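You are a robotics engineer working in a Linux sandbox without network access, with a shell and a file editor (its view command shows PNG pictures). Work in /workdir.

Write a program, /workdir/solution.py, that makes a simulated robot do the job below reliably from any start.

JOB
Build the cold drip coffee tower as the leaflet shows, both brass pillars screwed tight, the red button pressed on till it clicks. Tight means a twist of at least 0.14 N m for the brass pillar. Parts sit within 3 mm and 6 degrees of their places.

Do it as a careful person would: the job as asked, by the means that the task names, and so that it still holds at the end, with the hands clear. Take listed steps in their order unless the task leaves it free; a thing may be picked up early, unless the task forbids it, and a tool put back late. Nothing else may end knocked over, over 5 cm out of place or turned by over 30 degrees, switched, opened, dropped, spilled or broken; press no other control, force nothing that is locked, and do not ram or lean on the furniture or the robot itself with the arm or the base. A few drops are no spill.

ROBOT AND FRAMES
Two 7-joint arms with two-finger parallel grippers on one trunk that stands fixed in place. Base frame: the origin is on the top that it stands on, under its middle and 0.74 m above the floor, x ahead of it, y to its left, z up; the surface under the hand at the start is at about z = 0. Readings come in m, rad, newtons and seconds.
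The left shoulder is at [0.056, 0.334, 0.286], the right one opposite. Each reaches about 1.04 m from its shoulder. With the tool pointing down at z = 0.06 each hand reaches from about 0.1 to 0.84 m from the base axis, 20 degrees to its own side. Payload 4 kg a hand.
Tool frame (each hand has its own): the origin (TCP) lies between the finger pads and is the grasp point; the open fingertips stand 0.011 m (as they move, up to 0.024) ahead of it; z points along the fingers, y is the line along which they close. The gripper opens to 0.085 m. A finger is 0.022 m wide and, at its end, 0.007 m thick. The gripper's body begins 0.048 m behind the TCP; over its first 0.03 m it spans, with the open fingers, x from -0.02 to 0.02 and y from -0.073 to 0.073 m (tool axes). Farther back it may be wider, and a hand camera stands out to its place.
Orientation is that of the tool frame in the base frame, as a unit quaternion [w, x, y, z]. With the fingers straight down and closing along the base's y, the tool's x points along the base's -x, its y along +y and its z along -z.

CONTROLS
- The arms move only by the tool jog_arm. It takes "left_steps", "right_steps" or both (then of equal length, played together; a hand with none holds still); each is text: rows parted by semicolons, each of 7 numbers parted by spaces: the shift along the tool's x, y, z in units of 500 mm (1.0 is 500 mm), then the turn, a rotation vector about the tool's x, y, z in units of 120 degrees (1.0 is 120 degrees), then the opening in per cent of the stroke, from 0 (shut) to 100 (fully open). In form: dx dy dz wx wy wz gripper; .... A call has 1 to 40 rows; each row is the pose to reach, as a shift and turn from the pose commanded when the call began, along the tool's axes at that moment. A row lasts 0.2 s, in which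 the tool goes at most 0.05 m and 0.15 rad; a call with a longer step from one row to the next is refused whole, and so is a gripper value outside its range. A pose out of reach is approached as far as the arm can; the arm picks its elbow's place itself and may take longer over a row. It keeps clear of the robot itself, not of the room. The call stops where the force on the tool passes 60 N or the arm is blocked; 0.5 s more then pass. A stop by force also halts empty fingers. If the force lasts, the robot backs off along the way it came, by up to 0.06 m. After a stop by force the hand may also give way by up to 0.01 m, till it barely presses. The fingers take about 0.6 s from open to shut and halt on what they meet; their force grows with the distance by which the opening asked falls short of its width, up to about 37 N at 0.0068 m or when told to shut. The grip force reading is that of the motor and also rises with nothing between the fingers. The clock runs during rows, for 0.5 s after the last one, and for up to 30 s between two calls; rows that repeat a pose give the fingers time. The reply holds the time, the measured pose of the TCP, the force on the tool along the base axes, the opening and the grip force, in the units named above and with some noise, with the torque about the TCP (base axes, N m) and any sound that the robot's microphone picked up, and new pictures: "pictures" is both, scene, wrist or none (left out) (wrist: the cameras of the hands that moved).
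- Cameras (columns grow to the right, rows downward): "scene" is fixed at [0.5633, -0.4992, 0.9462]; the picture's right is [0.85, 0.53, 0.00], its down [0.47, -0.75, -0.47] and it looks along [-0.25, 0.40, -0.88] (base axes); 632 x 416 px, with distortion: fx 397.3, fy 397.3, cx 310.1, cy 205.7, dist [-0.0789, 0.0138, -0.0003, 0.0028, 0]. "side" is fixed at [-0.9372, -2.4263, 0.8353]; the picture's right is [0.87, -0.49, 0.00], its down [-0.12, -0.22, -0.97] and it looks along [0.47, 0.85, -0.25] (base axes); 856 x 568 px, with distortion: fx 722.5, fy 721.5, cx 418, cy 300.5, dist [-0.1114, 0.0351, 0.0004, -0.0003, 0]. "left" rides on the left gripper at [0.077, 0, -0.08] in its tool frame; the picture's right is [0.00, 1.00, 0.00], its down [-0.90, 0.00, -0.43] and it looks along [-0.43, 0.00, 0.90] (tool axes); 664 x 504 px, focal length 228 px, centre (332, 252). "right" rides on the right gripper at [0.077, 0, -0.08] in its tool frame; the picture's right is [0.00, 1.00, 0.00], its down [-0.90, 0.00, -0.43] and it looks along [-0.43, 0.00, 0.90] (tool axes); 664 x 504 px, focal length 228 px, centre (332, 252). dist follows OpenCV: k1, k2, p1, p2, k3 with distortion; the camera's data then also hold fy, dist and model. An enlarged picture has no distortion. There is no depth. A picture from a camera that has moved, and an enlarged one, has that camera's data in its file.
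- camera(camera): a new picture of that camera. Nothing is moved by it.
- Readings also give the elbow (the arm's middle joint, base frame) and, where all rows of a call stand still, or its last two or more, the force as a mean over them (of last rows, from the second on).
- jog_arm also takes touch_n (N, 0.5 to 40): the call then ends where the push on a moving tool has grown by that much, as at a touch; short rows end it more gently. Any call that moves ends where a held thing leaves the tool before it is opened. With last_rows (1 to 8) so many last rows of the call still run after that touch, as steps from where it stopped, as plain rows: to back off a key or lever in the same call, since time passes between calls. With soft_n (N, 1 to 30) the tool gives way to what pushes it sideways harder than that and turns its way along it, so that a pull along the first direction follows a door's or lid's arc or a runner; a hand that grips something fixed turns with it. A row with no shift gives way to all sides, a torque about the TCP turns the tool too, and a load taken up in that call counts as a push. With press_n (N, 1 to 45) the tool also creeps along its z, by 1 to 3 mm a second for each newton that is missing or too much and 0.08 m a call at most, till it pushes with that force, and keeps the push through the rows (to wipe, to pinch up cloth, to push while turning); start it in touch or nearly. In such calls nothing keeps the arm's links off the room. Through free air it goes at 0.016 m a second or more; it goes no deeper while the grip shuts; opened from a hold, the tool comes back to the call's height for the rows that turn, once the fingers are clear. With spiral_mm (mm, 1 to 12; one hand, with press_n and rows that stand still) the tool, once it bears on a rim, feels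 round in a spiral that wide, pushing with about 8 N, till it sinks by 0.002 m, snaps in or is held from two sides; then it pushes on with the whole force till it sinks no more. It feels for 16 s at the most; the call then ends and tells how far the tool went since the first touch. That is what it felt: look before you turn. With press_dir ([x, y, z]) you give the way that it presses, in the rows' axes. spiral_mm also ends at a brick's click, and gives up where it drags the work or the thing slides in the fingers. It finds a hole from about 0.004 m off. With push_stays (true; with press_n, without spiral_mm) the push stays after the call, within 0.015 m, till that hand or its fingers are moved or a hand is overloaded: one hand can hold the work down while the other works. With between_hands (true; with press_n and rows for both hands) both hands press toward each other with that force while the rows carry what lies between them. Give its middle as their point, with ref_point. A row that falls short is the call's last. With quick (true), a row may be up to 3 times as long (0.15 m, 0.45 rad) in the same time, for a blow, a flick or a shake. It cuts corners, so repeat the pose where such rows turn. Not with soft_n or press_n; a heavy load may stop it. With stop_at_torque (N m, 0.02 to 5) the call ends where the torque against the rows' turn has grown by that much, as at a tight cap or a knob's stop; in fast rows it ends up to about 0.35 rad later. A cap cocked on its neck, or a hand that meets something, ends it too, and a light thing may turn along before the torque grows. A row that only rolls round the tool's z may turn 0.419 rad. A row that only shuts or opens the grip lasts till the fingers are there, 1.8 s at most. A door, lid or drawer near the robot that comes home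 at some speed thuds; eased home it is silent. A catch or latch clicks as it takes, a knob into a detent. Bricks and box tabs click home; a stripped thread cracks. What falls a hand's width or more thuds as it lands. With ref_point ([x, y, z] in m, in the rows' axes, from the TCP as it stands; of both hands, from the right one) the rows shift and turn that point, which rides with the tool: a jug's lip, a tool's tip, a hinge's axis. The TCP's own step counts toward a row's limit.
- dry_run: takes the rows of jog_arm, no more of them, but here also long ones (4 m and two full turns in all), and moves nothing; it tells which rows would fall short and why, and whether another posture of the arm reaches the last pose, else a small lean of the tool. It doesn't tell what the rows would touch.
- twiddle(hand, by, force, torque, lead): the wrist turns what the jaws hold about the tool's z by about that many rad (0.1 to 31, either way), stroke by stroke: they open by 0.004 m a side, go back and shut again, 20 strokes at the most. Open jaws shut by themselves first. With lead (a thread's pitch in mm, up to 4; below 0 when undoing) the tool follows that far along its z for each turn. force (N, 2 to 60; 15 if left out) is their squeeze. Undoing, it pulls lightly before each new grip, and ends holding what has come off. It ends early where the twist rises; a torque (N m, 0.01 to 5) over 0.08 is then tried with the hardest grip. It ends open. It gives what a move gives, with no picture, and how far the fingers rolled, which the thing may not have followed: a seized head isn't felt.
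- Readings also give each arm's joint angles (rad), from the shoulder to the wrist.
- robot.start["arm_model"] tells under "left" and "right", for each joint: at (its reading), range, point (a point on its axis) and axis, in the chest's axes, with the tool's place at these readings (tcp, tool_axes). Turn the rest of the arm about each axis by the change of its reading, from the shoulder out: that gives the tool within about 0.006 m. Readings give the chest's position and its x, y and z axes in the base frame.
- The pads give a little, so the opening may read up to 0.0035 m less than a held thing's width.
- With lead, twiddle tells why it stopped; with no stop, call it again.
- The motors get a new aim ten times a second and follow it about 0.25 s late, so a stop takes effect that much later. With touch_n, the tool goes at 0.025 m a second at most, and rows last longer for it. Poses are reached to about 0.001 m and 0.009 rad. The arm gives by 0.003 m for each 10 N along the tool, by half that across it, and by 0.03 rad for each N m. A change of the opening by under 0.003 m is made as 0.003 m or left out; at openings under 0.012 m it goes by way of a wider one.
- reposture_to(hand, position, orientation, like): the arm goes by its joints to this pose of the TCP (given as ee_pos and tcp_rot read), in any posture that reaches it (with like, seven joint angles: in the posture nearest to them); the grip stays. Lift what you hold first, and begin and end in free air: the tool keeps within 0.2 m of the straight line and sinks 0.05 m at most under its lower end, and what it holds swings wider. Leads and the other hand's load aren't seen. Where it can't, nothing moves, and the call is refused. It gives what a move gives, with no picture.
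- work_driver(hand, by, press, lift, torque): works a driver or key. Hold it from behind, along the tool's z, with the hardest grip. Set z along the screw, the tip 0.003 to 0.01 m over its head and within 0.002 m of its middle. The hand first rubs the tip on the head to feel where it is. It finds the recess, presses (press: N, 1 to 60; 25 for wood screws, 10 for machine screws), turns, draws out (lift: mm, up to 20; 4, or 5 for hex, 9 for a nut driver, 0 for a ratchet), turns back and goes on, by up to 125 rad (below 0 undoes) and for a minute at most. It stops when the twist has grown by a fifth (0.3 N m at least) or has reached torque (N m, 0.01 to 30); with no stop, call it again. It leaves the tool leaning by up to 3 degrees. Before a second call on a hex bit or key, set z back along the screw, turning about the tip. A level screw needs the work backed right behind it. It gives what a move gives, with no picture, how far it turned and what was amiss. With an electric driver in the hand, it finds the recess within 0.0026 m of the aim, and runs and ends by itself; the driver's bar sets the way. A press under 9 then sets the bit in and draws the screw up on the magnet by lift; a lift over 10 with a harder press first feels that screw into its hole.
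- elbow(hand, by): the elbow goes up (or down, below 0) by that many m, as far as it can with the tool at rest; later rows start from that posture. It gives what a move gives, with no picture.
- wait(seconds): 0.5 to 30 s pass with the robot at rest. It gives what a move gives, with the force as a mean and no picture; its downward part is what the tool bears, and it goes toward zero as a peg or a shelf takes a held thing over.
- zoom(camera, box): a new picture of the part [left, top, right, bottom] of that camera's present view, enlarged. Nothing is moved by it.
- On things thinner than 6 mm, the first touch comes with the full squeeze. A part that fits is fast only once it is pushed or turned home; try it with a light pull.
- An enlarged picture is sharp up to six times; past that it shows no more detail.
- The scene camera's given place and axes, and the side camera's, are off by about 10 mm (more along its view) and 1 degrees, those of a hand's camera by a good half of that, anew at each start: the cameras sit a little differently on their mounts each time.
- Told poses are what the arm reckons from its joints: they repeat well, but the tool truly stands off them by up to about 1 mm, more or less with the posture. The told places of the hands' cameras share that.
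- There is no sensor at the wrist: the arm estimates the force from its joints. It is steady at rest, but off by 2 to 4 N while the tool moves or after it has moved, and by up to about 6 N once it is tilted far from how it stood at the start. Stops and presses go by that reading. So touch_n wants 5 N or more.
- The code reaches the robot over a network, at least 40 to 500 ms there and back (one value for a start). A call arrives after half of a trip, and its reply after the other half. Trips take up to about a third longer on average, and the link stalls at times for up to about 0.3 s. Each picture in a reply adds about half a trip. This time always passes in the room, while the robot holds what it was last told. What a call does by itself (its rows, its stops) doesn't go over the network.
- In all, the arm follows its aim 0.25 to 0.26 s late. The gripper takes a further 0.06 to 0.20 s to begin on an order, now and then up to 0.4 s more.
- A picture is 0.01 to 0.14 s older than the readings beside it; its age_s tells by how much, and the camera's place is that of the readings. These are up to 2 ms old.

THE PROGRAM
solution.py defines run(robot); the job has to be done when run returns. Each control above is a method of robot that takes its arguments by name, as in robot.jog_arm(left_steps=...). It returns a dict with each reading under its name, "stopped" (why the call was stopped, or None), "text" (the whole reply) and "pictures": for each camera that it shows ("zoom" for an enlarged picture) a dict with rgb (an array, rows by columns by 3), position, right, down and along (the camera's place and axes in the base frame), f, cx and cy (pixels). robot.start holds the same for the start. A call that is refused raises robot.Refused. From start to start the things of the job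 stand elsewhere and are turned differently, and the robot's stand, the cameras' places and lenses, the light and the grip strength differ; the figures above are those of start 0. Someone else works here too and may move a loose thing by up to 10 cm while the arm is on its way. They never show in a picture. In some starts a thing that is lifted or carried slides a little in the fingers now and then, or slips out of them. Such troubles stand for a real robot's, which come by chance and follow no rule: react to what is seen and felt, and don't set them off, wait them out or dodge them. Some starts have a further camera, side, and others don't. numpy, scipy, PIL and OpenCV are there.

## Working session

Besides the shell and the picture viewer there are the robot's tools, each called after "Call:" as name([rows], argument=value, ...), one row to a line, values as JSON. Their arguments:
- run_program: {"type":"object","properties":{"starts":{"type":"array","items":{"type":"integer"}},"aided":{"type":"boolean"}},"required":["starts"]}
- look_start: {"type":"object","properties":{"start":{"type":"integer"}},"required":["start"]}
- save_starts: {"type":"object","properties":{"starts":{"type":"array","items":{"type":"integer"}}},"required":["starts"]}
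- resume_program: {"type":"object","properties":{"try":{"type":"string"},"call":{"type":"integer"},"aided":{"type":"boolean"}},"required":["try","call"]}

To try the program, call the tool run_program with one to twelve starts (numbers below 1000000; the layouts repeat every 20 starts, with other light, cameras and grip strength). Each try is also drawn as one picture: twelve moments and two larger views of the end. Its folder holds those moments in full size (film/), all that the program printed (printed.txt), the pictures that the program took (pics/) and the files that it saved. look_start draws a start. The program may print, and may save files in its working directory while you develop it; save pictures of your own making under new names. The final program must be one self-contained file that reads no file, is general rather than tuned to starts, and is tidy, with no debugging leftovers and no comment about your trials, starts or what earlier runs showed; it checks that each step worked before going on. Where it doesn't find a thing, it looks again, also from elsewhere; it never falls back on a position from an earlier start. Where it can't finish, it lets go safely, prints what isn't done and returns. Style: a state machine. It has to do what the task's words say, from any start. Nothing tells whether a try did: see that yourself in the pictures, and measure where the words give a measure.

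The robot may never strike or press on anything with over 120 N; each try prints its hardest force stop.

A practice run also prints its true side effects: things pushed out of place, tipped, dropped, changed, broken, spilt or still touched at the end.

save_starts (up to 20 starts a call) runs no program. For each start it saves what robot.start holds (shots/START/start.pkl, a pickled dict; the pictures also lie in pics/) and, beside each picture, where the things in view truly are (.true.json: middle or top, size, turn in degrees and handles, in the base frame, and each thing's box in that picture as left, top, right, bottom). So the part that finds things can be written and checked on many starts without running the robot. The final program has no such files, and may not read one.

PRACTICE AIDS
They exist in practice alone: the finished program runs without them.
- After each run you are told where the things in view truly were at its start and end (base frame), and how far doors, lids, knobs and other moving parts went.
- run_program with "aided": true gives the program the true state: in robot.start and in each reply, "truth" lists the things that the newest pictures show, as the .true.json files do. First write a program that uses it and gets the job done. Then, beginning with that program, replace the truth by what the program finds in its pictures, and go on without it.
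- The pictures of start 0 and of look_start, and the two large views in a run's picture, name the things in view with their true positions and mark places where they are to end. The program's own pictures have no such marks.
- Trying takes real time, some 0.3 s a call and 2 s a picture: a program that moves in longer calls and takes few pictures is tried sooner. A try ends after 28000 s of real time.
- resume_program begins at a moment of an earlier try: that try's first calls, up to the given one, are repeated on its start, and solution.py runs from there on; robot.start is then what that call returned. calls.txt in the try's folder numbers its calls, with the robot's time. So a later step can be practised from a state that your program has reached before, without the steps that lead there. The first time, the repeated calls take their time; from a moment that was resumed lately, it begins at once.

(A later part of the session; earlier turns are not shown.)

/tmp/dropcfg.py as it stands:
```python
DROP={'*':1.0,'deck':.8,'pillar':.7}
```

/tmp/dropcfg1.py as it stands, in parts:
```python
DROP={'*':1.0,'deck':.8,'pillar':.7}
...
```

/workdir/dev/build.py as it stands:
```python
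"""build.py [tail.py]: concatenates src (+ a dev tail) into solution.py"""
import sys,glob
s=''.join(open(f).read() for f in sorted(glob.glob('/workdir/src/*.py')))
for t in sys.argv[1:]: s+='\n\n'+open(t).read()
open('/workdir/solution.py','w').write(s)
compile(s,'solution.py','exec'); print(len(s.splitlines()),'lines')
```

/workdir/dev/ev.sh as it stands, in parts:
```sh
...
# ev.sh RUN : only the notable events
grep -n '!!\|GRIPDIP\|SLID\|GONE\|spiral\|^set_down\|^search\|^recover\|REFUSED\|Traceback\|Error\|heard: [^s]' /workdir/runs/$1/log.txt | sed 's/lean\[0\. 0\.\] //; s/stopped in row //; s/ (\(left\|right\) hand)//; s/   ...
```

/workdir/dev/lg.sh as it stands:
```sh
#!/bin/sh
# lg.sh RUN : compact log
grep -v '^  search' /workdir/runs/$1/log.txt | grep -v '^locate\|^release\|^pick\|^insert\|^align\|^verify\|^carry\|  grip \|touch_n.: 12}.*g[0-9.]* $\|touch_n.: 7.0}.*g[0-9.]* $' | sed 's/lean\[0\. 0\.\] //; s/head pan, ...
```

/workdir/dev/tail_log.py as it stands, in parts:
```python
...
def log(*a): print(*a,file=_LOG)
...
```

Call:
run_program(starts=[88], aided=true)

```text
start 88: the program ran to its end; ended at 108 s after 74 calls; force stops 0; side effects: none; picture: runs/025_start88/film.png
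truly, at the start (base frame, m): drip tower base middle [0.238, 0.03, 0.061], turned 4.0 degrees; cork coaster middle [0.26, 0.21, 0.021], turned -90.0 degrees; glass carafe middle [0.38, -0.025, 0.028], turned 114.0 degrees; carafe collar middle [0.235, -0.101, 0.015], turned 175.0 degrees; walnut deck middle [0.325, 0.37, 0.02], turned -90.0 degrees; walnut deck middle [0.415, 0.37, 0.02], turned -90.0 degrees; pillar finial middle [0.37, 0.265, 0.019], turned -70.0 degrees; pillar finial middle [0.542, 0.388, 0.011], turned -110.0 degrees; amber coffee chamber middle [0.271, -0.435, 0.026], turned 72.0 degrees; stem filter middle [0.345, -0.187, 0.03], turned -90.0 degrees; drip spreader middle [0.275, -0.193, 0.015], turned -112.0 degrees; drip valve seat middle [0.173, -0.269, 0.02], turned -173.0 degrees; valve rod middle [0.365, -0.337, 0.05], turned -90.0 degrees; blue water tank middle [0.097, -0.062, 0.023], turned 27.0 degrees; tank lid middle [0.542, -0.324, 0.01], turned 145.0 degrees; brass pillar middle [0.42, 0.25, 0.051], turned -90.0 degrees
truly, at the end (base frame, m): drip tower base middle [0.238, 0.03, 0.061], turned 4.0 degrees; cork coaster middle [0.238, 0.031, 0.023], turned -95.0 degrees; glass carafe middle [0.38, -0.025, 0.028], turned 114.0 degrees; carafe collar middle [0.235, -0.101, 0.015], turned 175.0 degrees; walnut deck middle [0.325, 0.37, 0.02], turned -90.0 degrees; walnut deck middle [0.415, 0.37, 0.02], turned -90.0 degrees; pillar finial middle [0.37, 0.265, 0.019], turned -70.0 degrees; pillar finial middle [0.542, 0.388, 0.011], turned -110.0 degrees; amber coffee chamber middle [0.271, -0.435, 0.026], turned 72.0 degrees; stem filter middle [0.345, -0.187, 0.03], turned -90.0 degrees; drip spreader middle [0.275, -0.193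, 0.015], turned -112.0 degrees; drip valve seat middle [0.173, -0.269, 0.02], turned -173.0 degrees; valve rod middle [0.365, -0.337, 0.05], turned -90.0 degrees; blue water tank middle [0.097, -0.062, 0.023], turned 27.0 degrees; tank lid middle [0.542, -0.324, 0.01], turned 145.0 degrees; brass pillar middle [0.42, 0.25, 0.051], turned -90.0 degrees
coaster, carry: the coaster slipped out of the fingers
```

```bash
cd /workdir && sh dev/lg.sh 025_start88 | tail -30; python3 dev/build.py dev/tail_log.py /tmp/dropcfg.py dev/tail_drop.py
```

```text
== approach coaster right #28 t22.7 real105 cpu42 mb303
 #30 t61.4 elbow {'hand': 'right', 'by': 0.04885311974393203} p[ 237.8 -198.6 184.7] F[-1.3, -1.5, -2.2] w85.1 g0.1 
 plan left yaw 40 open 82 q [-0.13 0.17 -0.5 2.29 -0.05 0.77 2.12]
 fit#33 refind coaster[259.7 209.5 15.9] d[ 0. -0.8 -0.1] tool-d[ 0.5 -0.6 0.1] ev[0.83]
 near 0.83 coaster[259.7 209.5 15.9] lean[0. 0.]
 fit#35 measure_part coaster[258.9 209.9 15.9] d[-0.8 0.4 -0.1] tool-d[0.3 0.8 0.2] ev[0.78]
 load#40 coaster[259.2 209.2 56.2] lean[-0. 0.] tool-d[-0. 0. -0.] -0.1:[0.77] -1.1:[0.81]
 #41 t73.7 jog_arm {} p[278.7 104.5 172.9] F[0.9, 2.1, 0.0] w66.0 g0.1 heard: thud GRIPDIP 19.6->0.1
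 DROP coaster #41 carry row 3 at [278.7 104.5 172.9]
 !! Slip the coaster slipped out of the fingers
recover coaster left #41 t73.7 real178 cpu45 mb303
search coaster left #43 t75.4 real181 cpu45 mb303
 TRUTH [((265, 169, 13), 18, -96.0)]
== approach coaster left #48 t75.4 real192 cpu47 mb303
 plan left yaw 40 open 82 q [ 0.57 0.42 -0.52 2.01 0.39 1.08 1.11]
 fit#51 refind coaster[264.6 169.4 8.4] lean[ 0.5 -17.1] d[-0.1 -0.5 -0.1] tool-d[ 0.4 -0.3 -0.1] ev[0.8]
 near 0.79 coaster[264.9 169.8 7.6] lean[ 0.6 -16.9]
 fit#53 measure_part coaster[264.3 169.4 8.3] lean[ 0.5 -17.1] d[-0.3 0. -0.1] tool-d[0.2 0.2 0.1] ev[0.75]
 load#59 coaster[264.6 169.9 49. ] lean[ 0.4 -16.9] tool-d[0. 0. 0.] -0.5:[0.68] -1.0:[0.7]
 yaw 41 q [ 0.38 0.31 -0.61 2.01 0.24 0.88 1.3 ] grip 58.1
 load#61 coaster[282.9 69.3 156.1] lean[-0.4 -0. ] tool-d[ 0. -0. -0.] -0.4:[0.68] -1.4:[0.7]
 fit#62 track_tower base[237.3 29.9 -0.7] yaw 3.4 d[-0.2 -0.3 0.3] tool-d[ 0.3 -0.1 -0.3] ev[0.66]
 fit#63 measure_mate base[237.4 29.7 -0.7] yaw 3.4 d[ 0.1 -0.2 0. ] tool-d[ 0.1 -0.3 -0. ] ev[0.7]
 fit#67 side_view base[238. 30.6 0.3] yaw 3.4 d[0.7 0.6 1. ] tool-d[-0.9 0. -1. ] ev[0.44]
 load#67 coaster[237.3 29.9 26.5] lean[-0.2 0.1] tool-d[-0.1 -0.3 0.9] -0.9:[0.63, 0.5] -0.9:[0.63, 0.5] -1.0:[0.63, 0.5]
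 #69 t103.6 jog_arm {'touch_n': 7.0} p[237. 29.7 40.5] F[-0.7, 2.7, 1.6] w58.1 g24.3 6: TOUCH
 RESULT coaster off [ 0.2 0.3 -0.4]
 TRUTH [((238, 31, 23), 0, -95.0)]
 fit#74 side_view base[238. 30.6 0.3] yaw 3.4 d[0.7 0.7 1. ] tool-d[-1. 0. -1.] ev[0.52]
 fit#74 inspect coaster[237.7 30.2 16.9] lean[0.3 0. ] d[ 0.2 0.5 -0.4] tool-d[-0.5 0.2 0.4] ev[0.87, 0.65]
2410 lines
```

Call:
run_program(starts=[81,82,83,84,85,86,87,89,90], aided=true)

```text
start 81: the program ran to its end; ended at 1636 s after 762 calls; force stops 1, the hardest at 71 N; side effects: none; picture: runs/026_start81/film.png
truly, at the start (base frame, m): drip tower base middle [0.234, 0.001, 0.061], turned -59.0 degrees; cork coaster middle [0.185, 0.171, 0.021], turned -93.0 degrees; glass carafe middle [0.366, -0.406, 0.036], turned 98.0 degrees; carafe collar middle [0.359, -0.161, 0.015], turned 116.0 degrees; walnut deck middle [0.259, 0.327, 0.02], turned -93.0 degrees; walnut deck middle [0.349, 0.322, 0.02], turned -93.0 degrees; pillar finial middle [0.296, 0.214, 0.019], turned -124.0 degrees; pillar finial middle [0.347, -0.064, 0.011], turned -91.0 degrees; amber coffee chamber middle [0.023, -0.111, 0.026], turned -158.0 degrees; stem filter middle [0.284, -0.24, 0.03], turned 29.0 degrees; drip spreader middle [0.456, -0.286, 0.007], turned 88.0 degrees; drip valve seat middle [0.348, -0.319, 0.028], turned -159.0 degrees; valve rod middle [0.315, -0.387, 0.05], turned -90.0 degrees; blue water tank middle [0.093, -0.428, 0.023], turned 116.0 degrees; tank lid middle [0.157, -0.331, 0.016], turned 65.0 degrees; brass pillar middle [0.347, 0.202, 0.051], turned -93.0 degrees
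truly, at the end (base frame, m): drip tower base middle [0.234, 0.001, 0.061], turned -60.0 degrees; cork coaster middle [0.235, 0.002, 0.022], turned 146.0 degrees; glass carafe middle [0.234, 0.002, 0.052], turned 138.0 degrees; carafe collar middle [0.234, 0.002, 0.081], turned 135.0 degrees; walnut deck middle [0.234, 0.001, 0.104], turned -59.0 degrees; walnut deck middle [0.233, 0.001, 0.178], turned -60.0 degrees; pillar finial middle [0.204, 0.051, 0.193], turned -155.0 degrees; pillar finial middle [0.264, -0.049, 0.193], turned -71.0 degrees; amber coffee chamber middle [-0.149, -0.046, 0.025], turned -1.0 degrees; stem filter middle [0.284, -0.24, 0.03], turned 29.0 degrees; drip spreader middle [0.456, -0.286, 0.007], turned 88.0 degrees; drip valve seat middle [0.234, 0.002, 0.18], turned -109.0 degrees; valve rod middle [0.351, -0.409, 0.011], turned 12.0 degrees; blue water tank middle [0.265, -0.361, 0.037], turned 134.0 degrees; tank lid middle [0.157, -0.331, 0.016], turned 65.0 degrees; brass pillar middle [0.205, 0.051, 0.151], turned -139.0 degrees
coaster, carry: the coaster slipped out of the fingers
carafe, carry: the carafe slipped out of the fingers
collar, carry: the collar slipped out of the fingers
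lower deck, carry: the deck slipped out of the fingers
chamber, carry: the chamber slipped out of the fingers
chamber, search: it is nowhere to be seen
chamber, search: it is nowhere to be seen
chamber, search: it is nowhere to be seen
chamber, search: it is nowhere to be seen
upper deck, carry: the deck slipped out of the fingers
first finial, pick: the right arm stopped: stopped in row 3 (right hand): the force on the tool passed its limit at 71 N (the readings are from after the stop); the commanded pose is now the measured one
first finial, carry: the finial slipped out of the fingers
second finial, carry: the finial slipped out of the fingers
seat, carry: the seat slipped out of the fingers
rod, carry: the rod slipped out of the fingers
rod, approach: neither hand can get at it
rod, approach: neither hand can get at it
rod, approach: neither hand can get at it
rod, approach: neither hand can get at it
tank, carry: the tank slipped out of the fingers
tank, search: it is nowhere to be seen
tank, search: it is nowhere to be seen
tank, search: it is nowhere to be seen
tank, search: it is nowhere to be seen
The tower is built.

start 82: the program ran to its end; ended at 1432 s after 647 calls; force stops 0; side effects: none; picture: runs/026_start82/film.png
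truly, at the start (base frame, m): drip tower base middle [0.189, 0.051, 0.061], turned 2.0 degrees; cork coaster middle [0.181, 0.209, 0.021], turned -89.0 degrees; glass carafe middle [0.083, -0.099, 0.028], turned -94.0 degrees; carafe collar middle [0.513, -0.304, 0.007], turned -132.0 degrees; walnut deck middle [0.242, 0.37, 0.02], turned -89.0 degrees; walnut deck middle [0.332, 0.372, 0.02], turned -89.0 degrees; pillar finial middle [0.265, 0.251, 0.019], turned -89.0 degrees; pillar finial middle [0.183, 0.384, 0.019], turned 156.0 degrees; amber coffee chamber middle [0.346, -0.012, 0.026], turned 117.0 degrees; stem filter middle [0.295, -0.187, 0.03], turned -90.0 degrees; drip spreader middle [0.363, -0.162, 0.015], turned 104.0 degrees; drip valve seat middle [0.259, -0.279, 0.028], turned 144.0 degrees; valve rod middle [0.315, -0.337, 0.05], turned -90.0 degrees; blue water tank middle [0.119, -0.22, 0.023], turned -158.0 degrees; tank lid middle [0.375, -0.381, 0.015], turned 101.0 degrees; brass pillar middle [0.34, 0.253, 0.051], turned -89.0 degrees
truly, at the end (base frame, m): drip tower base middle [0.189, 0.05, 0.061], turned 2.0 degrees; cork coaster middle [0.188, 0.051, 0.022], turned -78.0 degrees; glass carafe middle [0.188, 0.052, 0.052], turned -101.0 degrees; carafe collar middle [0.189, 0.052, 0.081], turned -22.0 degrees; walnut deck middle [0.189, 0.05, 0.104], turned -178.0 degrees; walnut deck middle [0.188, 0.05, 0.178], turned -179.0 degrees; pillar finial middle [0.13, 0.049, 0.193], turned -180.0 degrees; pillar finial middle [0.246, 0.052, 0.193], turned 158.0 degrees; amber coffee chamber middle [0.24, 0.147, 0.024], turned -159.0 degrees; stem filter middle [0.295, -0.187, 0.03], turned -90.0 degrees; drip spreader middle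 [0.363, -0.162, 0.015], turned 104.0 degrees; drip valve seat middle [0.189, 0.05, 0.18], turned 163.0 degrees; valve rod middle [0.315, -0.337, 0.05], turned -87.0 degrees; blue water tank middle [0.188, 0.049, 0.209], turned 174.0 degrees; tank lid middle [0.375, -0.381, 0.015], turned 101.0 degrees; brass pillar middle [0.246, 0.052, 0.151], turned -117.0 degrees
coaster, pick: the coaster slipped out of the fingers
carafe, carry: the carafe slipped out of the fingers
collar, carry: the collar slipped out of the fingers
collar, verify: it isn't firmly in its place yet
lower deck, pick: the deck slipped out of the fingers
second pillar, pick: the pillar slipped out of the fingers
chamber, carry: the chamber slipped out of the fingers
chamber, approach: neither hand can get at it
chamber, approach: neither hand can get at it
chamber, approach: neither hand can get at it
chamber, approach: neither hand can get at it
upper deck, carry: the deck slipped out of the fingers
first finial, pick: the finial slipped out of the fingers
second finial, pick: the finial slipped out of the fingers
seat, carry: the seat slipped out of the fingers
rod, carry: the rod slipped out of the fingers
rod, approach: neither hand can get at it
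rod, approach: neither hand can get at it
rod, approach: neither hand can get at it
rod, approach: neither hand can get at it
tank, carry: the tank slipped out of the fingers
The tower is built.

start 83: the program ran to its end; ended at 1544 s after 835 calls; force stops 0; side effects: none; picture: runs/026_start83/film.png
truly, at the start (base frame, m): drip tower base middle [0.29, 0.065, 0.061], turned -31.0 degrees; cork coaster middle [0.31, 0.21, 0.021], turned -90.0 degrees; glass carafe middle [0.258, -0.245, 0.034], turned 170.0 degrees; carafe collar middle [0.399, -0.098, 0.015], turned 39.0 degrees; walnut deck middle [0.375, 0.37, 0.02], turned -90.0 degrees; walnut deck middle [0.465, 0.37, 0.02], turned -90.0 degrees; pillar finial middle [0.395, 0.25, 0.019], turned -90.0 degrees; pillar finial middle [0.123, 0.171, 0.011], turned -97.0 degrees; amber coffee chamber middle [0.479, -0.308, 0.034], turned -156.0 degrees; stem filter middle [0.395, -0.187, 0.03], turned -90.0 degrees; drip spreader middle [0.458, 0.106, 0.007], turned 88.0 degrees; drip valve seat middle [0.216, -0.079, 0.02], turned 119.0 degrees; valve rod middle [0.415, -0.337, 0.05], turned -90.0 degrees; blue water tank middle [0.305, -0.37, 0.029], turned 114.0 degrees; tank lid middle [0.586, -0.224, 0.01], turned 59.0 degrees; brass pillar middle [0.47, 0.25, 0.051], turned -90.0 degrees
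truly, at the end (base frame, m): drip tower base middle [0.29, 0.065, 0.061], turned -31.0 degrees; cork coaster middle [0.29, 0.065, 0.023], turned -128.0 degrees; glass carafe middle [0.197, -0.006, 0.028], turned -28.0 degrees; carafe collar middle [0.399, -0.098, 0.015], turned 39.0 degrees; walnut deck middle [0.29, 0.064, 0.104], turned -32.0 degrees; walnut deck middle [0.29, 0.065, 0.178], turned 148.0 degrees; pillar finial middle [0.339, 0.035, 0.193], turned -105.0 degrees; pillar finial middle [0.24, 0.095, 0.193], turned -143.0 degrees; amber coffee chamber middle [0.29, 0.064, 0.12], turned -96.0 degrees; stem filter middle [0.29, 0.064, 0.12], turned -61.0 degrees; drip spreader middle [0.289, 0.064, 0.147], turned 56.0 degrees; drip valve seat middle [0.29, 0.066, 0.18], turned 145.0 degrees; valve rod middle [0.302, -0.124, 0.011], turned 73.0 degrees; blue water tank middle [0.29, 0.066, 0.209], turned 164.0 degrees; tank lid middle [0.586, -0.224, 0.01], turned 59.0 degrees; brass pillar middle [0.241, 0.095, 0.151], turned -132.0 degrees
coaster, carry: the coaster slipped out of the fingers
carafe, carry: the carafe slipped out of the fingers
carafe, search: it is nowhere to be seen
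carafe, search: it is nowhere to be seen
carafe, approach: neither hand can get at it
lower deck, carry: the deck slipped out of the fingers
first pillar, carry: the pillar slipped out of the fingers
second pillar, pick: the pillar slipped out of the fingers
chamber, carry: the chamber slipped out of the fingers
filter, carry: the filter slipped out of the fingers
spreader, pick: the spreader slipped out of the fingers
upper deck, pick: the deck slipped out of the fingers
first finial, pick: the finial slipped out of the fingers
second finial, carry: the finial slipped out of the fingers
seat, pick: the seat slipped out of the fingers
rod, carry: the rod slipped out of the fingers
rod, pick: the fingers closed to 0 mm, not on it
tank, carry: the tank slipped out of the fingers
The tower is built.

start 84: the program ran to its end; ended at 776 s after 441 calls; force stops 0; side effects: none; picture: runs/026_start84/film.png
truly, at the start (base frame, m): drip tower base middle [0.208, 0.102, 0.061], turned 20.0 degrees; cork coaster middle [0.21, 0.26, 0.021], turned -90.0 degrees; glass carafe middle [0.132, -0.015, 0.028], turned 172.0 degrees; carafe collar middle [0.338, -0.024, 0.015], turned -28.0 degrees; walnut deck middle [0.275, 0.42, 0.02], turned -90.0 degrees; walnut deck middle [0.365, 0.42, 0.02], turned -90.0 degrees; pillar finial middle [0.295, 0.3, 0.019], turned -90.0 degrees; pillar finial middle [0.442, 0.435, 0.011], turned 69.0 degrees; amber coffee chamber middle [0.216, -0.407, 0.026], turned -122.0 degrees; stem filter middle [0.27, -0.193, 0.03], turned 107.0 degrees; drip spreader middle [0.553, -0.266, 0.007], turned 168.0 degrees; drip valve seat middle [0.359, -0.222, 0.028], turned -46.0 degrees; valve rod middle [0.315,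 -0.287, 0.05], turned -90.0 degrees; blue water tank middle [0.2, -0.14, 0.031], turned 162.0 degrees; tank lid middle [0.354, 0.161, 0.01], turned -164.0 degrees; brass pillar middle [0.37, 0.3, 0.051], turned -90.0 degrees
truly, at the end (base frame, m): drip tower base middle [0.208, 0.102, 0.061], turned 20.0 degrees; cork coaster middle [0.209, 0.102, 0.022], turned -110.0 degrees; glass carafe middle [0.209, 0.103, 0.052], turned -138.0 degrees; carafe collar middle [0.21, 0.102, 0.081], turned -13.0 degrees; walnut deck middle [0.207, 0.102, 0.104], turned -160.0 degrees; walnut deck middle [0.365, 0.42, 0.02], turned -90.0 degrees; pillar finial middle [0.295, 0.3, 0.019], turned -90.0 degrees; pillar finial middle [0.442, 0.435, 0.011], turned 69.0 degrees; amber coffee chamber middle [0.216, -0.407, 0.026], turned -122.0 degrees; stem filter middle [0.27, -0.193, 0.03], turned 107.0 degrees; drip spreader middle [0.553, -0.266, 0.007], turned 168.0 degrees; drip valve seat middle [0.359, -0.222, 0.028], turned -46.0 degrees; valve rod middle [0.315, -0.287, 0.05], turned -90.0 degrees; blue water tank middle [0.2, -0.14, 0.031], turned 162.0 degrees; tank lid middle [0.354, 0.161, 0.01], turned -164.0 degrees; brass pillar middle [0.18, 0.187, 0.009], turned -144.0 degrees
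coaster, carry: the coaster slipped out of the fingers
carafe, carry: the carafe slipped out of the fingers
carafe, approach: the right arm stopped: it fell short
carafe, approach: the left arm stopped: it fell short
collar, carry: the collar slipped out of the fingers
lower deck, carry: the deck slipped out of the fingers
first pillar, pick: the pillar slipped out of the fingers
second pillar, carry: the pillar slipped out of the fingers
Not done: second pillar, chamber, filter, spreader, upper deck, first finial, second finial, seat, rod, tank, lid, button

start 85: the program ran to its end; ended at 1649 s after 815 calls; force stops 0; side effects: none; picture: runs/026_start85/film.png
truly, at the start (base frame, m): drip tower base middle [0.29, 0.088, 0.061], turned -15.0 degrees; cork coaster middle [0.31, 0.21, 0.021], turned -90.0 degrees; glass carafe middle [0.272, -0.056, 0.033], turned 63.0 degrees; carafe collar middle [0.356, -0.02, 0.007], turned -60.0 degrees; walnut deck middle [0.375, 0.37, 0.02], turned -90.0 degrees; walnut deck middle [0.465, 0.37, 0.02], turned -90.0 degrees; pillar finial middle [0.4, 0.26, 0.019], turned 5.0 degrees; pillar finial middle [0.486, 0.104, 0.011], turned -58.0 degrees; amber coffee chamber middle [0.245, -0.405, 0.026], turned -89.0 degrees; stem filter middle [0.404, -0.231, 0.03], turned 85.0 degrees; drip spreader middle [0.479, -0.347, 0.015], turned -104.0 degrees; drip valve seat middle [0.195, -0.156, 0.02], turned 115.0 degrees; valve rod middle [0.415, -0.337, 0.05], turned -90.0 degrees; blue water tank middle [0.342, -0.313, 0.031], turned -113.0 degrees; tank lid middle [0.454, -0.006, 0.01], turned -129.0 degrees; brass pillar middle [0.47, 0.25, 0.051], turned -90.0 degrees
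truly, at the end (base frame, m): drip tower base middle [0.29, 0.088, 0.061], turned -15.0 degrees; cork coaster middle [0.29, 0.089, 0.022], turned -131.0 degrees; glass carafe middle [0.29, 0.089, 0.052], turned 131.0 degrees; carafe collar middle [0.29, 0.09, 0.081], turned -18.0 degrees; walnut deck middle [0.291, 0.088, 0.104], turned 165.0 degrees; walnut deck middle [0.29, 0.088, 0.178], turned -15.0 degrees; pillar finial middle [0.234, 0.103, 0.193], turned -48.0 degrees; pillar finial middle [0.346, 0.073, 0.193], turned -81.0 degrees; amber coffee chamber middle [0.348, 0.001, 0.025], turned 83.0 degrees; stem filter middle [0.404, -0.231, 0.03], turned 85.0 degrees; drip spreader middle [0.479, -0.347, 0.015], turned -104.0 degrees; drip valve seat middle [0.29, 0.087, 0.18], turned 126.0 degrees; valve rod middle [0.376, -0.369, 0.009], turned -24.0 degrees; blue water tank middle [0.29, 0.087, 0.209], turned -33.0 degrees; tank lid middle [0.454, -0.006, 0.01], turned -129.0 degrees; brass pillar middle [0.234, 0.104, 0.151], turned -93.0 degrees
coaster, pick: the coaster slipped out of the fingers
carafe, carry: the carafe slipped out of the fingers
collar, carry: the collar slipped out of the fingers
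lower deck, carry: the deck slipped out of the fingers
second pillar, carry: the pillar slipped out of the fingers
second pillar, locate: it is no longer where it was
second pillar, verify: it isn't firmly in its place yet
chamber, carry: the chamber slipped out of the fingers
chamber, search: it is nowhere to be seen
chamber, search: it is nowhere to be seen
chamber, search: it is nowhere to be seen
chamber, search: it is nowhere to be seen
upper deck, pick: the deck slipped out of the fingers
first finial, carry: the finial slipped out of the fingers
second finial, carry: the finial slipped out of the fingers
seat, carry: the seat slipped out of the fingers
rod, carry: the rod slipped out of the fingers
rod, approach: neither hand can get at it
rod, approach: neither hand can get at it
rod, approach: neither hand can get at it
rod, approach: neither hand can get at it
tank, carry: the tank slipped out of the fingers
The tower is built.

start 86: the program ran to its end; ended at 735 s after 367 calls; force stops 0; side effects: none; picture: runs/026_start86/film.png
truly, at the start (base frame, m): drip tower base middle [0.282, 0.109, 0.061], turned -24.0 degrees; cork coaster middle [0.26, 0.26, 0.021], turned -90.0 degrees; glass carafe middle [0.109, 0.205, 0.028], turned 137.0 degrees; carafe collar middle [0.243, -0.122, 0.015], turned -107.0 degrees; walnut deck middle [0.325, 0.42, 0.02], turned -90.0 degrees; walnut deck middle [0.415, 0.42, 0.02], turned -90.0 degrees; pillar finial middle [0.343, 0.319, 0.019], turned 12.0 degrees; pillar finial middle [0.269, 0.354, 0.019], turned 179.0 degrees; amber coffee chamber middle [0.276, -0.252, 0.034], turned 78.0 degrees; stem filter middle [0.325, -0.169, 0.03], turned 75.0 degrees; drip spreader middle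 [0.553, -0.191, 0.007], turned 42.0 degrees; drip valve seat middle [0.081, -0.138, 0.02], turned -43.0 degrees; valve rod middle [0.365, -0.287, 0.05], turned -90.0 degrees; blue water tank middle [0.291, -0.368, 0.023], turned -92.0 degrees; tank lid middle [0.452, -0.313, 0.015], turned 129.0 degrees; brass pillar middle [0.42, 0.3, 0.051], turned -90.0 degrees
truly, at the end (base frame, m): drip tower base middle [0.283, 0.109, 0.061], turned -24.0 degrees; cork coaster middle [0.282, 0.109, 0.022], turned -82.0 degrees; glass carafe middle [0.281, 0.108, 0.052], turned 115.0 degrees; carafe collar middle [0.285, 0.112, 0.087], turned -78.0 degrees; walnut deck middle [0.283, 0.109, 0.104], turned 156.0 degrees; walnut deck middle [0.415, 0.414, 0.02], turned -89.0 degrees; pillar finial middle [0.345, 0.311, 0.019], turned 13.0 degrees; pillar finial middle [0.271, 0.343, 0.019], turned -180.0 degrees; amber coffee chamber middle [0.276, -0.252, 0.034], turned 79.0 degrees; stem filter middle [0.325, -0.169, 0.03], turned 75.0 degrees; drip spreader middle [0.553, -0.191, 0.007], turned 42.0 degrees; drip valve seat middle [0.081, -0.138, 0.02], turned -43.0 degrees; valve rod middle [0.365, -0.287, 0.05], turned -90.0 degrees; blue water tank middle [0.291, -0.368, 0.023], turned -92.0 degrees; tank lid middle [0.452, -0.313, 0.015], turned 129.0 degrees; brass pillar middle [0.261, 0.202, 0.02], turned -45.0 degrees
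coaster, carry: the coaster slipped out of the fingers
carafe, pick: the carafe slipped out of the fingers
collar, carry: the collar slipped out of the fingers
collar, pick: the collar slipped out of the fingers
collar, pick: the fingers closed to 42 mm, not on it
collar, insert: the collar slipped out of the fingers
lower deck, pick: the deck slipped out of the fingers
first pillar, pick: the pillar slipped out of the fingers
second pillar, carry: the pillar slipped out of the fingers
second pillar, verify: it isn't firmly in its place yet
second pillar, approach: neither hand can get at it
second pillar, approach: neither hand can get at it
second pillar, approach: neither hand can get at it
second pillar, approach: neither hand can get at it
Not done: second pillar, chamber, filter, spreader, upper deck, first finial, second finial, seat, rod, tank, lid, button

start 87: the program ran to its end; ended at 466 s after 299 calls; force stops 0; side effects: none; picture: runs/026_start87/film.png
truly, at the start (base frame, m): drip tower base middle [0.317, 0.058, 0.061], turned -96.0 degrees; cork coaster middle [0.288, 0.213, 0.021], turned -92.0 degrees; glass carafe middle [0.395, -0.082, 0.036], turned -166.0 degrees; carafe collar middle [0.47, -0.32, 0.015], turned -14.0 degrees; walnut deck middle [0.36, 0.371, 0.02], turned -92.0 degrees; walnut deck middle [0.449, 0.367, 0.02], turned -92.0 degrees; pillar finial middle [0.375, 0.25, 0.019], turned -92.0 degrees; pillar finial middle [0.234, 0.016, 0.011], turned -157.0 degrees; amber coffee chamber middle [0.455, -0.243, 0.034], turned -13.0 degrees; stem filter middle [0.378, -0.23, 0.03], turned -151.0 degrees; drip spreader middle [0.472, -0.11, 0.015], turned -90.0 degrees; drip valve seat middle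 [0.581, -0.29, 0.02], turned -27.0 degrees; valve rod middle [0.415, -0.337, 0.05], turned -90.0 degrees; blue water tank middle [0.194, -0.246, 0.023], turned 173.0 degrees; tank lid middle [0.395, -0.47, 0.01], turned 89.0 degrees; brass pillar middle [0.45, 0.247, 0.051], turned -92.0 degrees
truly, at the end (base frame, m): drip tower base middle [0.317, 0.058, 0.061], turned -96.0 degrees; cork coaster middle [0.318, 0.059, 0.022], turned -95.0 degrees; glass carafe middle [0.318, 0.059, 0.052], turned 162.0 degrees; carafe collar middle [0.442, -0.254, 0.067], turned -12.0 degrees; walnut deck middle [0.316, 0.059, 0.104], turned -96.0 degrees; walnut deck middle [0.449, 0.367, 0.02], turned -92.0 degrees; pillar finial middle [0.375, 0.25, 0.019], turned -92.0 degrees; pillar finial middle [0.234, 0.016, 0.011], turned -157.0 degrees; amber coffee chamber middle [0.455, -0.243, 0.034], turned -13.0 degrees; stem filter middle [0.378, -0.23, 0.03], turned -151.0 degrees; drip spreader middle [0.472, -0.11, 0.015], turned -90.0 degrees; drip valve seat middle [0.581, -0.29, 0.02], turned -27.0 degrees; valve rod middle [0.415, -0.337, 0.05], turned -90.0 degrees; blue water tank middle [0.194, -0.246, 0.023], turned 173.0 degrees; tank lid middle [0.395, -0.47, 0.01], turned 89.0 degrees; brass pillar middle [0.45, 0.247, 0.051], turned -92.0 degrees
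coaster, carry: the coaster slipped out of the fingers
carafe, carry: the carafe slipped out of the fingers
collar, carry: the collar slipped out of the fingers
collar, search: it is nowhere to be seen
collar, search: it is nowhere to be seen
collar, search: it is nowhere to be seen
collar, search: it is nowhere to be seen
first pillar, carry: the pillar slipped out of the fingers
first pillar, approach: neither hand can get at it
first pillar, approach: neither hand can get at it
first pillar, approach: neither hand can get at it
first pillar, approach: neither hand can get at it
Not done: first pillar, second pillar, chamber, filter, spreader, upper deck, first finial, second finial, seat, rod, tank, lid, button

start 89: the program ran to its end; ended at 1116 s after 347 calls; force stops 0; side effects: none; picture: runs/026_start89/film.png
truly, at the start (base frame, m): drip tower base middle [0.324, 0.043, 0.061], turned -6.0 degrees; cork coaster middle [0.294, 0.223, 0.021], turned -92.0 degrees; glass carafe middle [0.377, -0.079, 0.036], turned -9.0 degrees; carafe collar middle [0.457, 0.129, 0.007], turned 72.0 degrees; walnut deck middle [0.363, 0.381, 0.02], turned -92.0 degrees; walnut deck middle [0.453, 0.378, 0.02], turned -92.0 degrees; pillar finial middle [0.409, 0.264, 0.019], turned -20.0 degrees; pillar finial middle [0.261, -0.04, 0.011], turned 58.0 degrees; amber coffee chamber middle [0.31, -0.195, 0.034], turned -90.0 degrees; stem filter middle [0.395, -0.187, 0.03], turned -90.0 degrees; drip spreader middle [0.301, -0.119, 0.015], turned -178.0 degrees; drip valve seat middle [0.109, -0.111, 0.02], turned 77.0 degrees; valve rod middle [0.415, -0.337, 0.05], turned -90.0 degrees; blue water tank middle [0.465, -0.427, 0.023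], turned 115.0 degrees; tank lid middle [0.506, -0.311, 0.017], turned 56.0 degrees; brass pillar middle [0.455, 0.258, 0.051], turned -92.0 degrees
truly, at the end (base frame, m): drip tower base middle [0.324, 0.043, 0.061], turned -7.0 degrees; cork coaster middle [0.324, 0.042, 0.023], turned -112.0 degrees; glass carafe middle [0.124, 0.115, 0.028], turned -162.0 degrees; carafe collar middle [0.457, 0.129, 0.007], turned 72.0 degrees; walnut deck middle [0.324, 0.042, 0.104], turned -7.0 degrees; walnut deck middle [0.454, 0.379, 0.02], turned -92.0 degrees; pillar finial middle [0.404, 0.258, 0.019], turned -21.0 degrees; pillar finial middle [0.261, -0.04, 0.011], turned 58.0 degrees; amber coffee chamber middle [0.31, -0.195, 0.034], turned -90.0 degrees; stem filter middle [0.395, -0.187, 0.03], turned -90.0 degrees; drip spreader middle [0.301, -0.119, 0.015], turned -178.0 degrees; drip valve seat middle [0.109, -0.111, 0.02], turned 77.0 degrees; valve rod middle [0.415, -0.337, 0.05], turned -90.0 degrees; blue water tank middle [0.465, -0.427, 0.023], turned 115.0 degrees; tank lid middle [0.506, -0.311, 0.017], turned 56.0 degrees; brass pillar middle [0.419, 0.295, 0.017], turned 61.0 degrees
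coaster, carry: the coaster slipped out of the fingers
carafe, carry: the carafe slipped out of the fingers
carafe, search: it is nowhere to be seen
carafe, search: it is nowhere to be seen
carafe, search: it is nowhere to be seen
carafe, search: it is nowhere to be seen
lower deck, carry: the deck slipped out of the fingers
first pillar, carry: the pillar slipped out of the fingers
second pillar, carry: the pillar slipped out of the fingers
second pillar, approach: neither hand can get at it
second pillar, approach: neither hand can get at it
second pillar, approach: neither hand can get at it
second pillar, approach: neither hand can get at it
Not done: second pillar, chamber, filter, spreader, upper deck, first finial, second finial, seat, rod, tank, lid, button

start 90: the program ran to its end; ended at 1131 s after 604 calls; force stops 0; side effects: none; picture: runs/026_start90/film.png
truly, at the start (base frame, m): drip tower base middle [0.234, 0.025, 0.061], turned 155.0 degrees; cork coaster middle [0.248, 0.172, 0.021], turned -83.0 degrees; glass carafe middle [0.072, -0.106, 0.028], turned -36.0 degrees; carafe collar middle [0.403, -0.308, 0.015], turned 133.0 degrees; walnut deck middle [0.292, 0.339, 0.02], turned -83.0 degrees; walnut deck middle [0.381, 0.35, 0.02], turned -83.0 degrees; pillar finial middle [0.289, 0.24, 0.019], turned -83.0 degrees; pillar finial middle [0.378, 0.08, 0.011], turned -108.0 degrees; amber coffee chamber middle [0.384, -0.09, 0.026], turned -19.0 degrees; stem filter middle [0.345, -0.237, 0.03], turned -90.0 degrees; drip spreader middle [0.422, -0.503, 0.007], turned 126.0 degrees; drip valve seat middle [0.297, -0.328, 0.028], turned 123.0 degrees; valve rod middle [0.365, -0.387, 0.05], turned -90.0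 degrees; blue water tank middle [0.283, -0.48, 0.023], turned -99.0 degrees; tank lid middle [0.224, -0.11, 0.015], turned 157.0 degrees; brass pillar middle [0.401, 0.232, 0.051], turned -83.0 degrees
truly, at the end (base frame, m): drip tower base middle [0.234, 0.025, 0.061], turned 155.0 degrees; cork coaster middle [0.235, 0.025, 0.022], turned -114.0 degrees; glass carafe middle [0.235, 0.025, 0.052], turned -90.0 degrees; carafe collar middle [0.235, 0.026, 0.081], turned -148.0 degrees; walnut deck middle [0.235, 0.026, 0.104], turned 155.0 degrees; walnut deck middle [0.56, -0.39, 0.004], turned 180.0 degrees; pillar finial middle [0.29, 0.241, 0.019], turned -83.0 degrees; pillar finial middle [0.378, 0.08, 0.011], turned -108.0 degrees; amber coffee chamber middle [0.234, 0.025, 0.12], turned -9.0 degrees; stem filter middle [0.233, 0.025, 0.12], turned -38.0 degrees; drip spreader middle [0.234, 0.025, 0.147], turned -146.0 degrees; drip valve seat middle [0.297, -0.328, 0.028], turned 123.0 degrees; valve rod middle [0.365, -0.387, 0.05], turned -90.0 degrees; blue water tank middle [0.283, -0.48, 0.023], turned -99.0 degrees; tank lid middle [0.224, -0.11, 0.015], turned 157.0 degrees; brass pillar middle [0.181, 0.049, 0.151], turned -138.0 degrees
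coaster, carry: the coaster slipped out of the fingers
carafe, carry: the carafe slipped out of the fingers
collar, carry: the collar slipped out of the fingers
lower deck, pick: the deck slipped out of the fingers
first pillar, carry: the pillar slipped out of the fingers
second pillar, carry: the pillar slipped out of the fingers
chamber, pick: the chamber slipped out of the fingers
filter, carry: the filter slipped out of the fingers
spreader, pick: the spreader slipped out of the fingers
upper deck, carry: the deck slipped out of the fingers
upper deck, pick: the fingers closed to 54 mm, not on it
upper deck, align: the tower is not to be seen
upper deck, align: the tower is not to be seen
upper deck, align: the tower is not to be seen
upper deck, align: the tower is not to be seen
upper deck, align: the tower is not to be seen
upper deck, align: the tower is not to be seen
upper deck, align: the tower is not to be seen
Not done: upper deck, first finial, second finial, seat, rod, tank, lid, button
```

```bash
cd /workdir; for s in 81 82 83 84 85 86 87 89 90; do echo "== $s: $(grep OUTCOME runs/026_start$s/log.txt | sed 's/OUTCOME //' | grep -v plain | awk '{printf "%s; ", $0}' | cut -c1-900)"; done; grep -l Traceback runs/026*/log.txt
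```

```text
== 81: coaster ok; carafe ok; collar ok; lower deck ok; chamber FAILED [((-149, -46, 25), 98, -1.0)]; upper deck ok; first finial ok; second finial ok; seat ok; rod FAILED [((351, -409, 11), 90, 12.0)]; tank FAILED [((265, -361, 37), 90, 134.0)]; 
== 82: coaster ok; carafe ok; collar ok; lower deck ok; second pillar ok; chamber FAILED [((240, 147, 24), 98, -159.0)]; upper deck ok; first finial ok; second finial ok; seat ok; rod FAILED [((315, -337, 50), 0, -87.0)]; 
== 83: coaster ok; carafe FAILED [((197, -6, 28), 90, -28.0)]; lower deck ok; first pillar ok; second pillar ok; chamber ok; filter ok; spreader ok; upper deck ok; first finial ok; second finial ok; seat ok; rod FAILED [((353, 87, 299), 176, -42.0)]; 
== 84: coaster ok; carafe ok; collar ok; lower deck ok; first pillar ok; second pillar FAILED [((330, 119, 286), 0, -120.0)]; 
== 85: coaster ok; carafe ok; collar ok; lower deck ok; second pillar ok; chamber FAILED [((348, 1, 25), 98, 83.0)]; upper deck ok; first finial ok; second finial ok; seat ok; rod FAILED [((376, -369, 9), 99, -25.0)]; 
== 86: coaster ok; carafe ok; collar ok; lower deck ok; first pillar ok; second pillar FAILED [((261, 202, 20), 86, -45.0)]; 
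== 87: coaster ok; carafe ok; collar FAILED [((442, -254, 67), 0, -12.0)]; first pillar FAILED [((450, 247, 51), 0, -92.0)]; 
== 89: coaster ok; carafe FAILED [((124, 115, 28), 90, -162.0)]; lower deck ok; first pillar ok; second pillar FAILED [((419, 295, 17), 90, 61.0)]; 
== 90: coaster ok; carafe ok; collar ok; lower deck ok; first pillar ok; second pillar ok; chamber ok; filter ok; spreader ok; upper deck FAILED [((235, 26, 104), 0, 155.0), ((283, 45, 226), 0, -26.0)]; 
```

```bash
cd /workdir && cat > dev/case.sh <<'EOF'
#!/bin/sh
# case.sh RUN "STEP" [n] : log from the drop to the outcome
awk "/DROP $2 /{p=1} p{print} /OUTCOME $2 /{if(p)exit}" /workdir/runs/$1/log.txt | grep -v '^locate\|^release\|^verify\|^recover\|  grip \| elbow {' | sed 's/lean\[0\. 0\.\] //; s/stopped in row //; s/ (\(left\|right\) hand)//; s/ real[0-9]* cpu[0-9]* mb[0-9]*//; s/  */ /g' | cut -c1-170 | head -${3:-24}
EOF
for c in "81 chamber" "81 rod" "81 tank" "82 chamber" "82 rod" "83 carafe" "85 chamber" "85 rod" "89 carafe"; do set -- $c; echo "##### $c"; sh dev/case.sh 026_start$1 $2 14; done
```

```text
##### 81 chamber
 DROP chamber #296 carry row 9 at [194.8 47.4 281.9]
 !! Slip the chamber slipped out of the fingers
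search chamber left #298 t790.3
 TRUTH [((-149, -46, 25), 98, -1.0)]
 search chamber 0.04 chamber[ 295.3 -103.9 2.7] lean[-0.6 0.5] [3s]
 search chamber 0.00 [0s]
 search chamber 0.00 [0s]
 search chamber 0.11 chamber[68.8 38.1 13.9] lean[25.7 16.8] [16s]
 !! Trouble it is nowhere to be seen
search chamber left #329 t854.8
 search chamber 0.10 chamber[ 49.2 550.2 15.9] lean[ 39.6 -33.1] [14s]
 !! Trouble it is nowhere to be seen
search chamber left #355 t911.5
 search chamber 0.13 chamber[72.2 36.3 2.2] lean[5.6 1.6] [14s]
##### 81 rod
 DROP rod #612 carry row 3 at [ 304. -351. 251.]
 !! Slip the rod slipped out of the fingers
 #613 t1340.7 jog_arm {} p[ 304.8 -351.5 250.9] F[-0.7, 0.2, 0.5] w16.8 g0.0 stops so far: 1, the hardest at 71 N
 #614 t1341.8 jog_arm {} p[ 304.8 -351.5 250.9] F[-0.7, 0.2, 0.5] w16.8 g0.0 stops so far: 1, the hardest at 71 N
search rod right #614 t1341.8
 #615 t1343.6 jog_arm {} p[ 318.4 -327.7 183.7] F[-1.0, 2.9, 0.3] w85.3 g0.0 stops so far: 1, the hardest at 71 N
 TRUTH [((351, -409, 11), 90, 12.0)]
 search rod 0.32 rod[ 503.7 -204.6 1.3] lean[-57.3 -0. ] [11s]
 #621 t1361.2 jog_arm {} p[ 438.3 -189.5 181.1] F[-1.8, 0.0, 0.3] w85.3 g0.0 stops so far: 1, the hardest at 71 N
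 near 0.27 rod[ 412.2 -207.2 4.2] lean[57.3 0. ]
 search rod 0.31 rod[ 341.3 -367.8 7.5] lean[ 12.7 -55.9] [11s]
 #624 t1376.2 jog_arm {} p[ 327.9 -394.6 188.2] F[-1.8, 2.3, -0.1] w85.3 g0.0 stops so far: 1, the hardest at 71 N
 near 0.51 rod[ 359.1 -450.4 10.7] lean[-12.7 55.8]
== approach rod right #625 t1376.2
##### 81 tank
 DROP tank #642 carry row 11 at [ 194.9 -388.7 320. ]
 !! Slip the tank slipped out of the fingers
 #643 t1412.0 jog_arm {} p[ 195.3 -389. 319.5] F[-2.3, 1.9, 0.3] w69.6 g0.0 stops so far: 1, the hardest at 71 N
 #644 t1413.1 jog_arm {} p[ 195.3 -389. 319.5] F[-2.3, 1.9, 0.3] w69.6 g0.0 stops so far: 1, the hardest at 71 N
search tank right #644 t1413.1
 #645 t1418.5 jog_arm {} p[ 209. -407. 183.6] F[-1.2, 1.2, 3.3] w85.3 g0.1 stops so far: 1, the hardest at 71 N
 TRUTH [((265, -361, 37), 90, 134.0)]
 search tank 0.31 tank[ 282.2 -344.1 35.8] lean[-39.2 -41.8] [3s]
 near 0.19 tank[ 248.8 -339.6 36.8] lean[ 39.2 -41.8]
 search tank 0.01 tank[ 277.8 -423.8 -6.9] lean[ 2.1 -4.6] [2s]
 #652 t1434.6 jog_arm {} p[504. 414.7 340. ] F[0.0, 2.5, -0.4] w85.3 g0.2 stops so far: 1, the hardest at 71 N
 #653 t1438.1 jog_arm {} p[435.2 -18.4 309.4] F[-0.9, 0.6, 1.5] w85.3 g0.0 stops so far: 1, the hardest at 71 N
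 #657 t1444.1 jog_arm {} p[ 503.8 -297.5 309.6] F[-1.0, 1.9, 1.4] w85.3 g0.0 stops so far: 1, the hardest at 71 N
 #660 t1448.5 jog_arm {} p[ 251.7 -434.8 310.1] F[2.3, 2.0, -0.2] w85.3 g0.0 stops so far: 1, the hardest at 71 N
##### 82 chamber
 DROP chamber #337 carry row 11 at [127.5 61.2 323.9]
 !! Slip the chamber slipped out of the fingers
search chamber right #339 t808.7
 TRUTH [((240, 147, 24), 98, -159.0)]
 search chamber 0.39 chamber[252.7 169.5 28.2] lean[-29.3 -48.5] [5s]
 near 0.43 chamber[252.3 170.2 28.4] lean[-29.4 -48.4]
== approach chamber right #347 t820.6
 !! Trouble neither hand can get at it
== approach chamber right #349 t828.8
 !! Trouble neither hand can get at it
== approach chamber right #351 t836.3
 !! Trouble neither hand can get at it
== approach chamber right #353 t843.6
 !! Trouble neither hand can get at it
##### 82 rod
 DROP rod #554 carry row 0 at [ 315.4 -336. 194.2]
 !! Slip the rod slipped out of the fingers
search rod right #556 t1207.2
 TRUTH [((315, -337, 50), 0, -87.0)]
 search rod 0.37 rod[ 381.3 -182.8 7.6] lean[ 2.3 -4.7] [11s]
 near 0.12 rod[ 377.1 -138.7 10.1] lean[ 0. -57.3]
 search rod 0.30 rod[ 372.8 -198.1 7.2] lean[ 0.5 -0.9] [10s]
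 near 0.05 rod[ 406.5 -177.6 11.2] lean[-51.6 -24.9]
 search rod 0.25 rod[ 320.7 -462.1 -1.4] lean[-0.6 0.5] [11s]
 near 0.01 rod[ 319.4 -456. 0.3] lean[ 0.3 -1.1]
 search rod 0.38 rod[613.6 282.1 5.1] lean[ -0.2 -57. ] [50s]
== approach rod right #589 t1281.2
 !! Trouble neither hand can get at it
== approach rod right #591 t1314.1
##### 83 carafe
 DROP carafe #98 carry row 10 at [334.2 43. 214.9]
 !! Slip the carafe slipped out of the fingers
search carafe left #100 t149.3
 TRUTH [((197, -6, 28), 90, -28.0)]
 search carafe 0.29 carafe[325.2 185.2 35.9] lean[-57.1 -3.5] [5s]
 near 0.20 carafe[325.1 186. 34.1] lean[-57.1 -3.6]
 search carafe 0.26 carafe[195.6 -10.3 5.8] lean[10.8 11. ] [5s]
 near 0.13 carafe[175. 1.8 29.7] lean[ 48.3 -30.7]
 search carafe 0.22 carafe[461.7 -81.6 34.3] lean[-57.1 -3.6] [4s]
 near 0.11 carafe[434.8 -98.1 19.9] lean[-30.9 0.3]
 search carafe 0.27 carafe[184.8 -8.7 30.5] lean[25.7 11.5] [2s]
 near 0.14 carafe[208.3 4.7 17.9] lean[ 0.7 -1.9]
 search carafe 0.09 carafe[330.7 53.8 44.6] lean[-27.6 -50.2] [2s]
 search carafe 0.56 carafe[ 637.1 -107.5 32.6] lean[ 0. -57.1] [34s]
##### 85 chamber
 DROP chamber #438 carry row 3 at [309.1 -64.1 204.8]
 !! Slip the chamber slipped out of the fingers
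search chamber right #440 t974.0
 TRUTH [((348, 1, 25), 98, 83.0)]
 search chamber 0.16 chamber[322. -0.5 28.4] lean[56.3 2.7] [5s]
 near 0.17 chamber[338.2 6.7 4.8] lean[ 25. -15.3]
 search chamber 0.09 chamber[354. -44.6 -5. ] lean[-0.9 -2. ] [4s]
 search chamber 0.31 chamber[322.5 -0.2 26.5] lean[56.8 3.2] [23s]
 near 0.19 chamber[359.1 -3.9 0.3] lean[-0. -1.]
 search chamber 0.08 chamber[ 585.5 -523.1 5.8] lean[-15.3 22.8] [20s]
 !! Trouble it is nowhere to be seen
search chamber right #472 t1070.9
 search chamber 0.27 chamber[322.5 -0.8 24.1] lean[56.8 2.6] [22s]
 near 0.13 chamber[321.7 -0.5 28.4] lean[56.6 3.7]
##### 85 rod
 DROP rod #754 carry row 2 at [ 401. -303. 203.6]
 !! Slip the rod slipped out of the fingers
search rod right #756 t1557.2
 TRUTH [((376, -369, 9), 99, -25.0)]
 search rod 0.60 rod[ 349.5 -401.2 0.3] lean[35.7 44.8] [15s]
 near 0.60 rod[ 348.9 -401.9 -1.7] lean[35.6 44.7]
== approach rod right #762 t1557.2
 !! Trouble neither hand can get at it
== approach rod right #764 t1576.9
 !! Trouble neither hand can get at it
== approach rod right #766 t1581.3
 !! Trouble neither hand can get at it
== approach rod right #768 t1585.6
 !! Trouble neither hand can get at it
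##### 89 carafe
 DROP carafe #88 carry row 10 at [279.8 81.2 191.9]
 !! Slip the carafe slipped out of the fingers
search carafe right #90 t197.0
 TRUTH [((124, 115, 28), 90, -162.0)]
 search carafe 0.32 carafe[134.3 89. 27.6] lean[-21.1 53.3] [10s]
 near 0.20 carafe[122.7 119.4 0.3] lean[-0.4 -0.6]
 search carafe 0.29 carafe[438.9 -46.5 11.8] lean[ -0.2 -26.6] [6s]
 near 0.03 carafe[448.5 -55. 0.6] lean[-0. -0.1]
 search carafe 0.16 carafe[359.5 -90.2 16.9] lean[13.6 23.7] [7s]
 near 0.09 carafe[369.5 -96.1 8.4] lean[0.9 2. ]
 search carafe 0.22 carafe[355.4 -25.3 23. ] lean[ -0.2 -27.4] [8s]
 near 0.07 carafe[346.7 -43.6 18.8] lean[ 0.1 -0.7]
 search carafe 0.14 carafe[310.1 -23.5 28.6] lean[ 0.3 -28.7] [8s]
 search carafe 0.33 carafe[123.4 115.9 7.4] lean[10.3 12.3] [45s]
```

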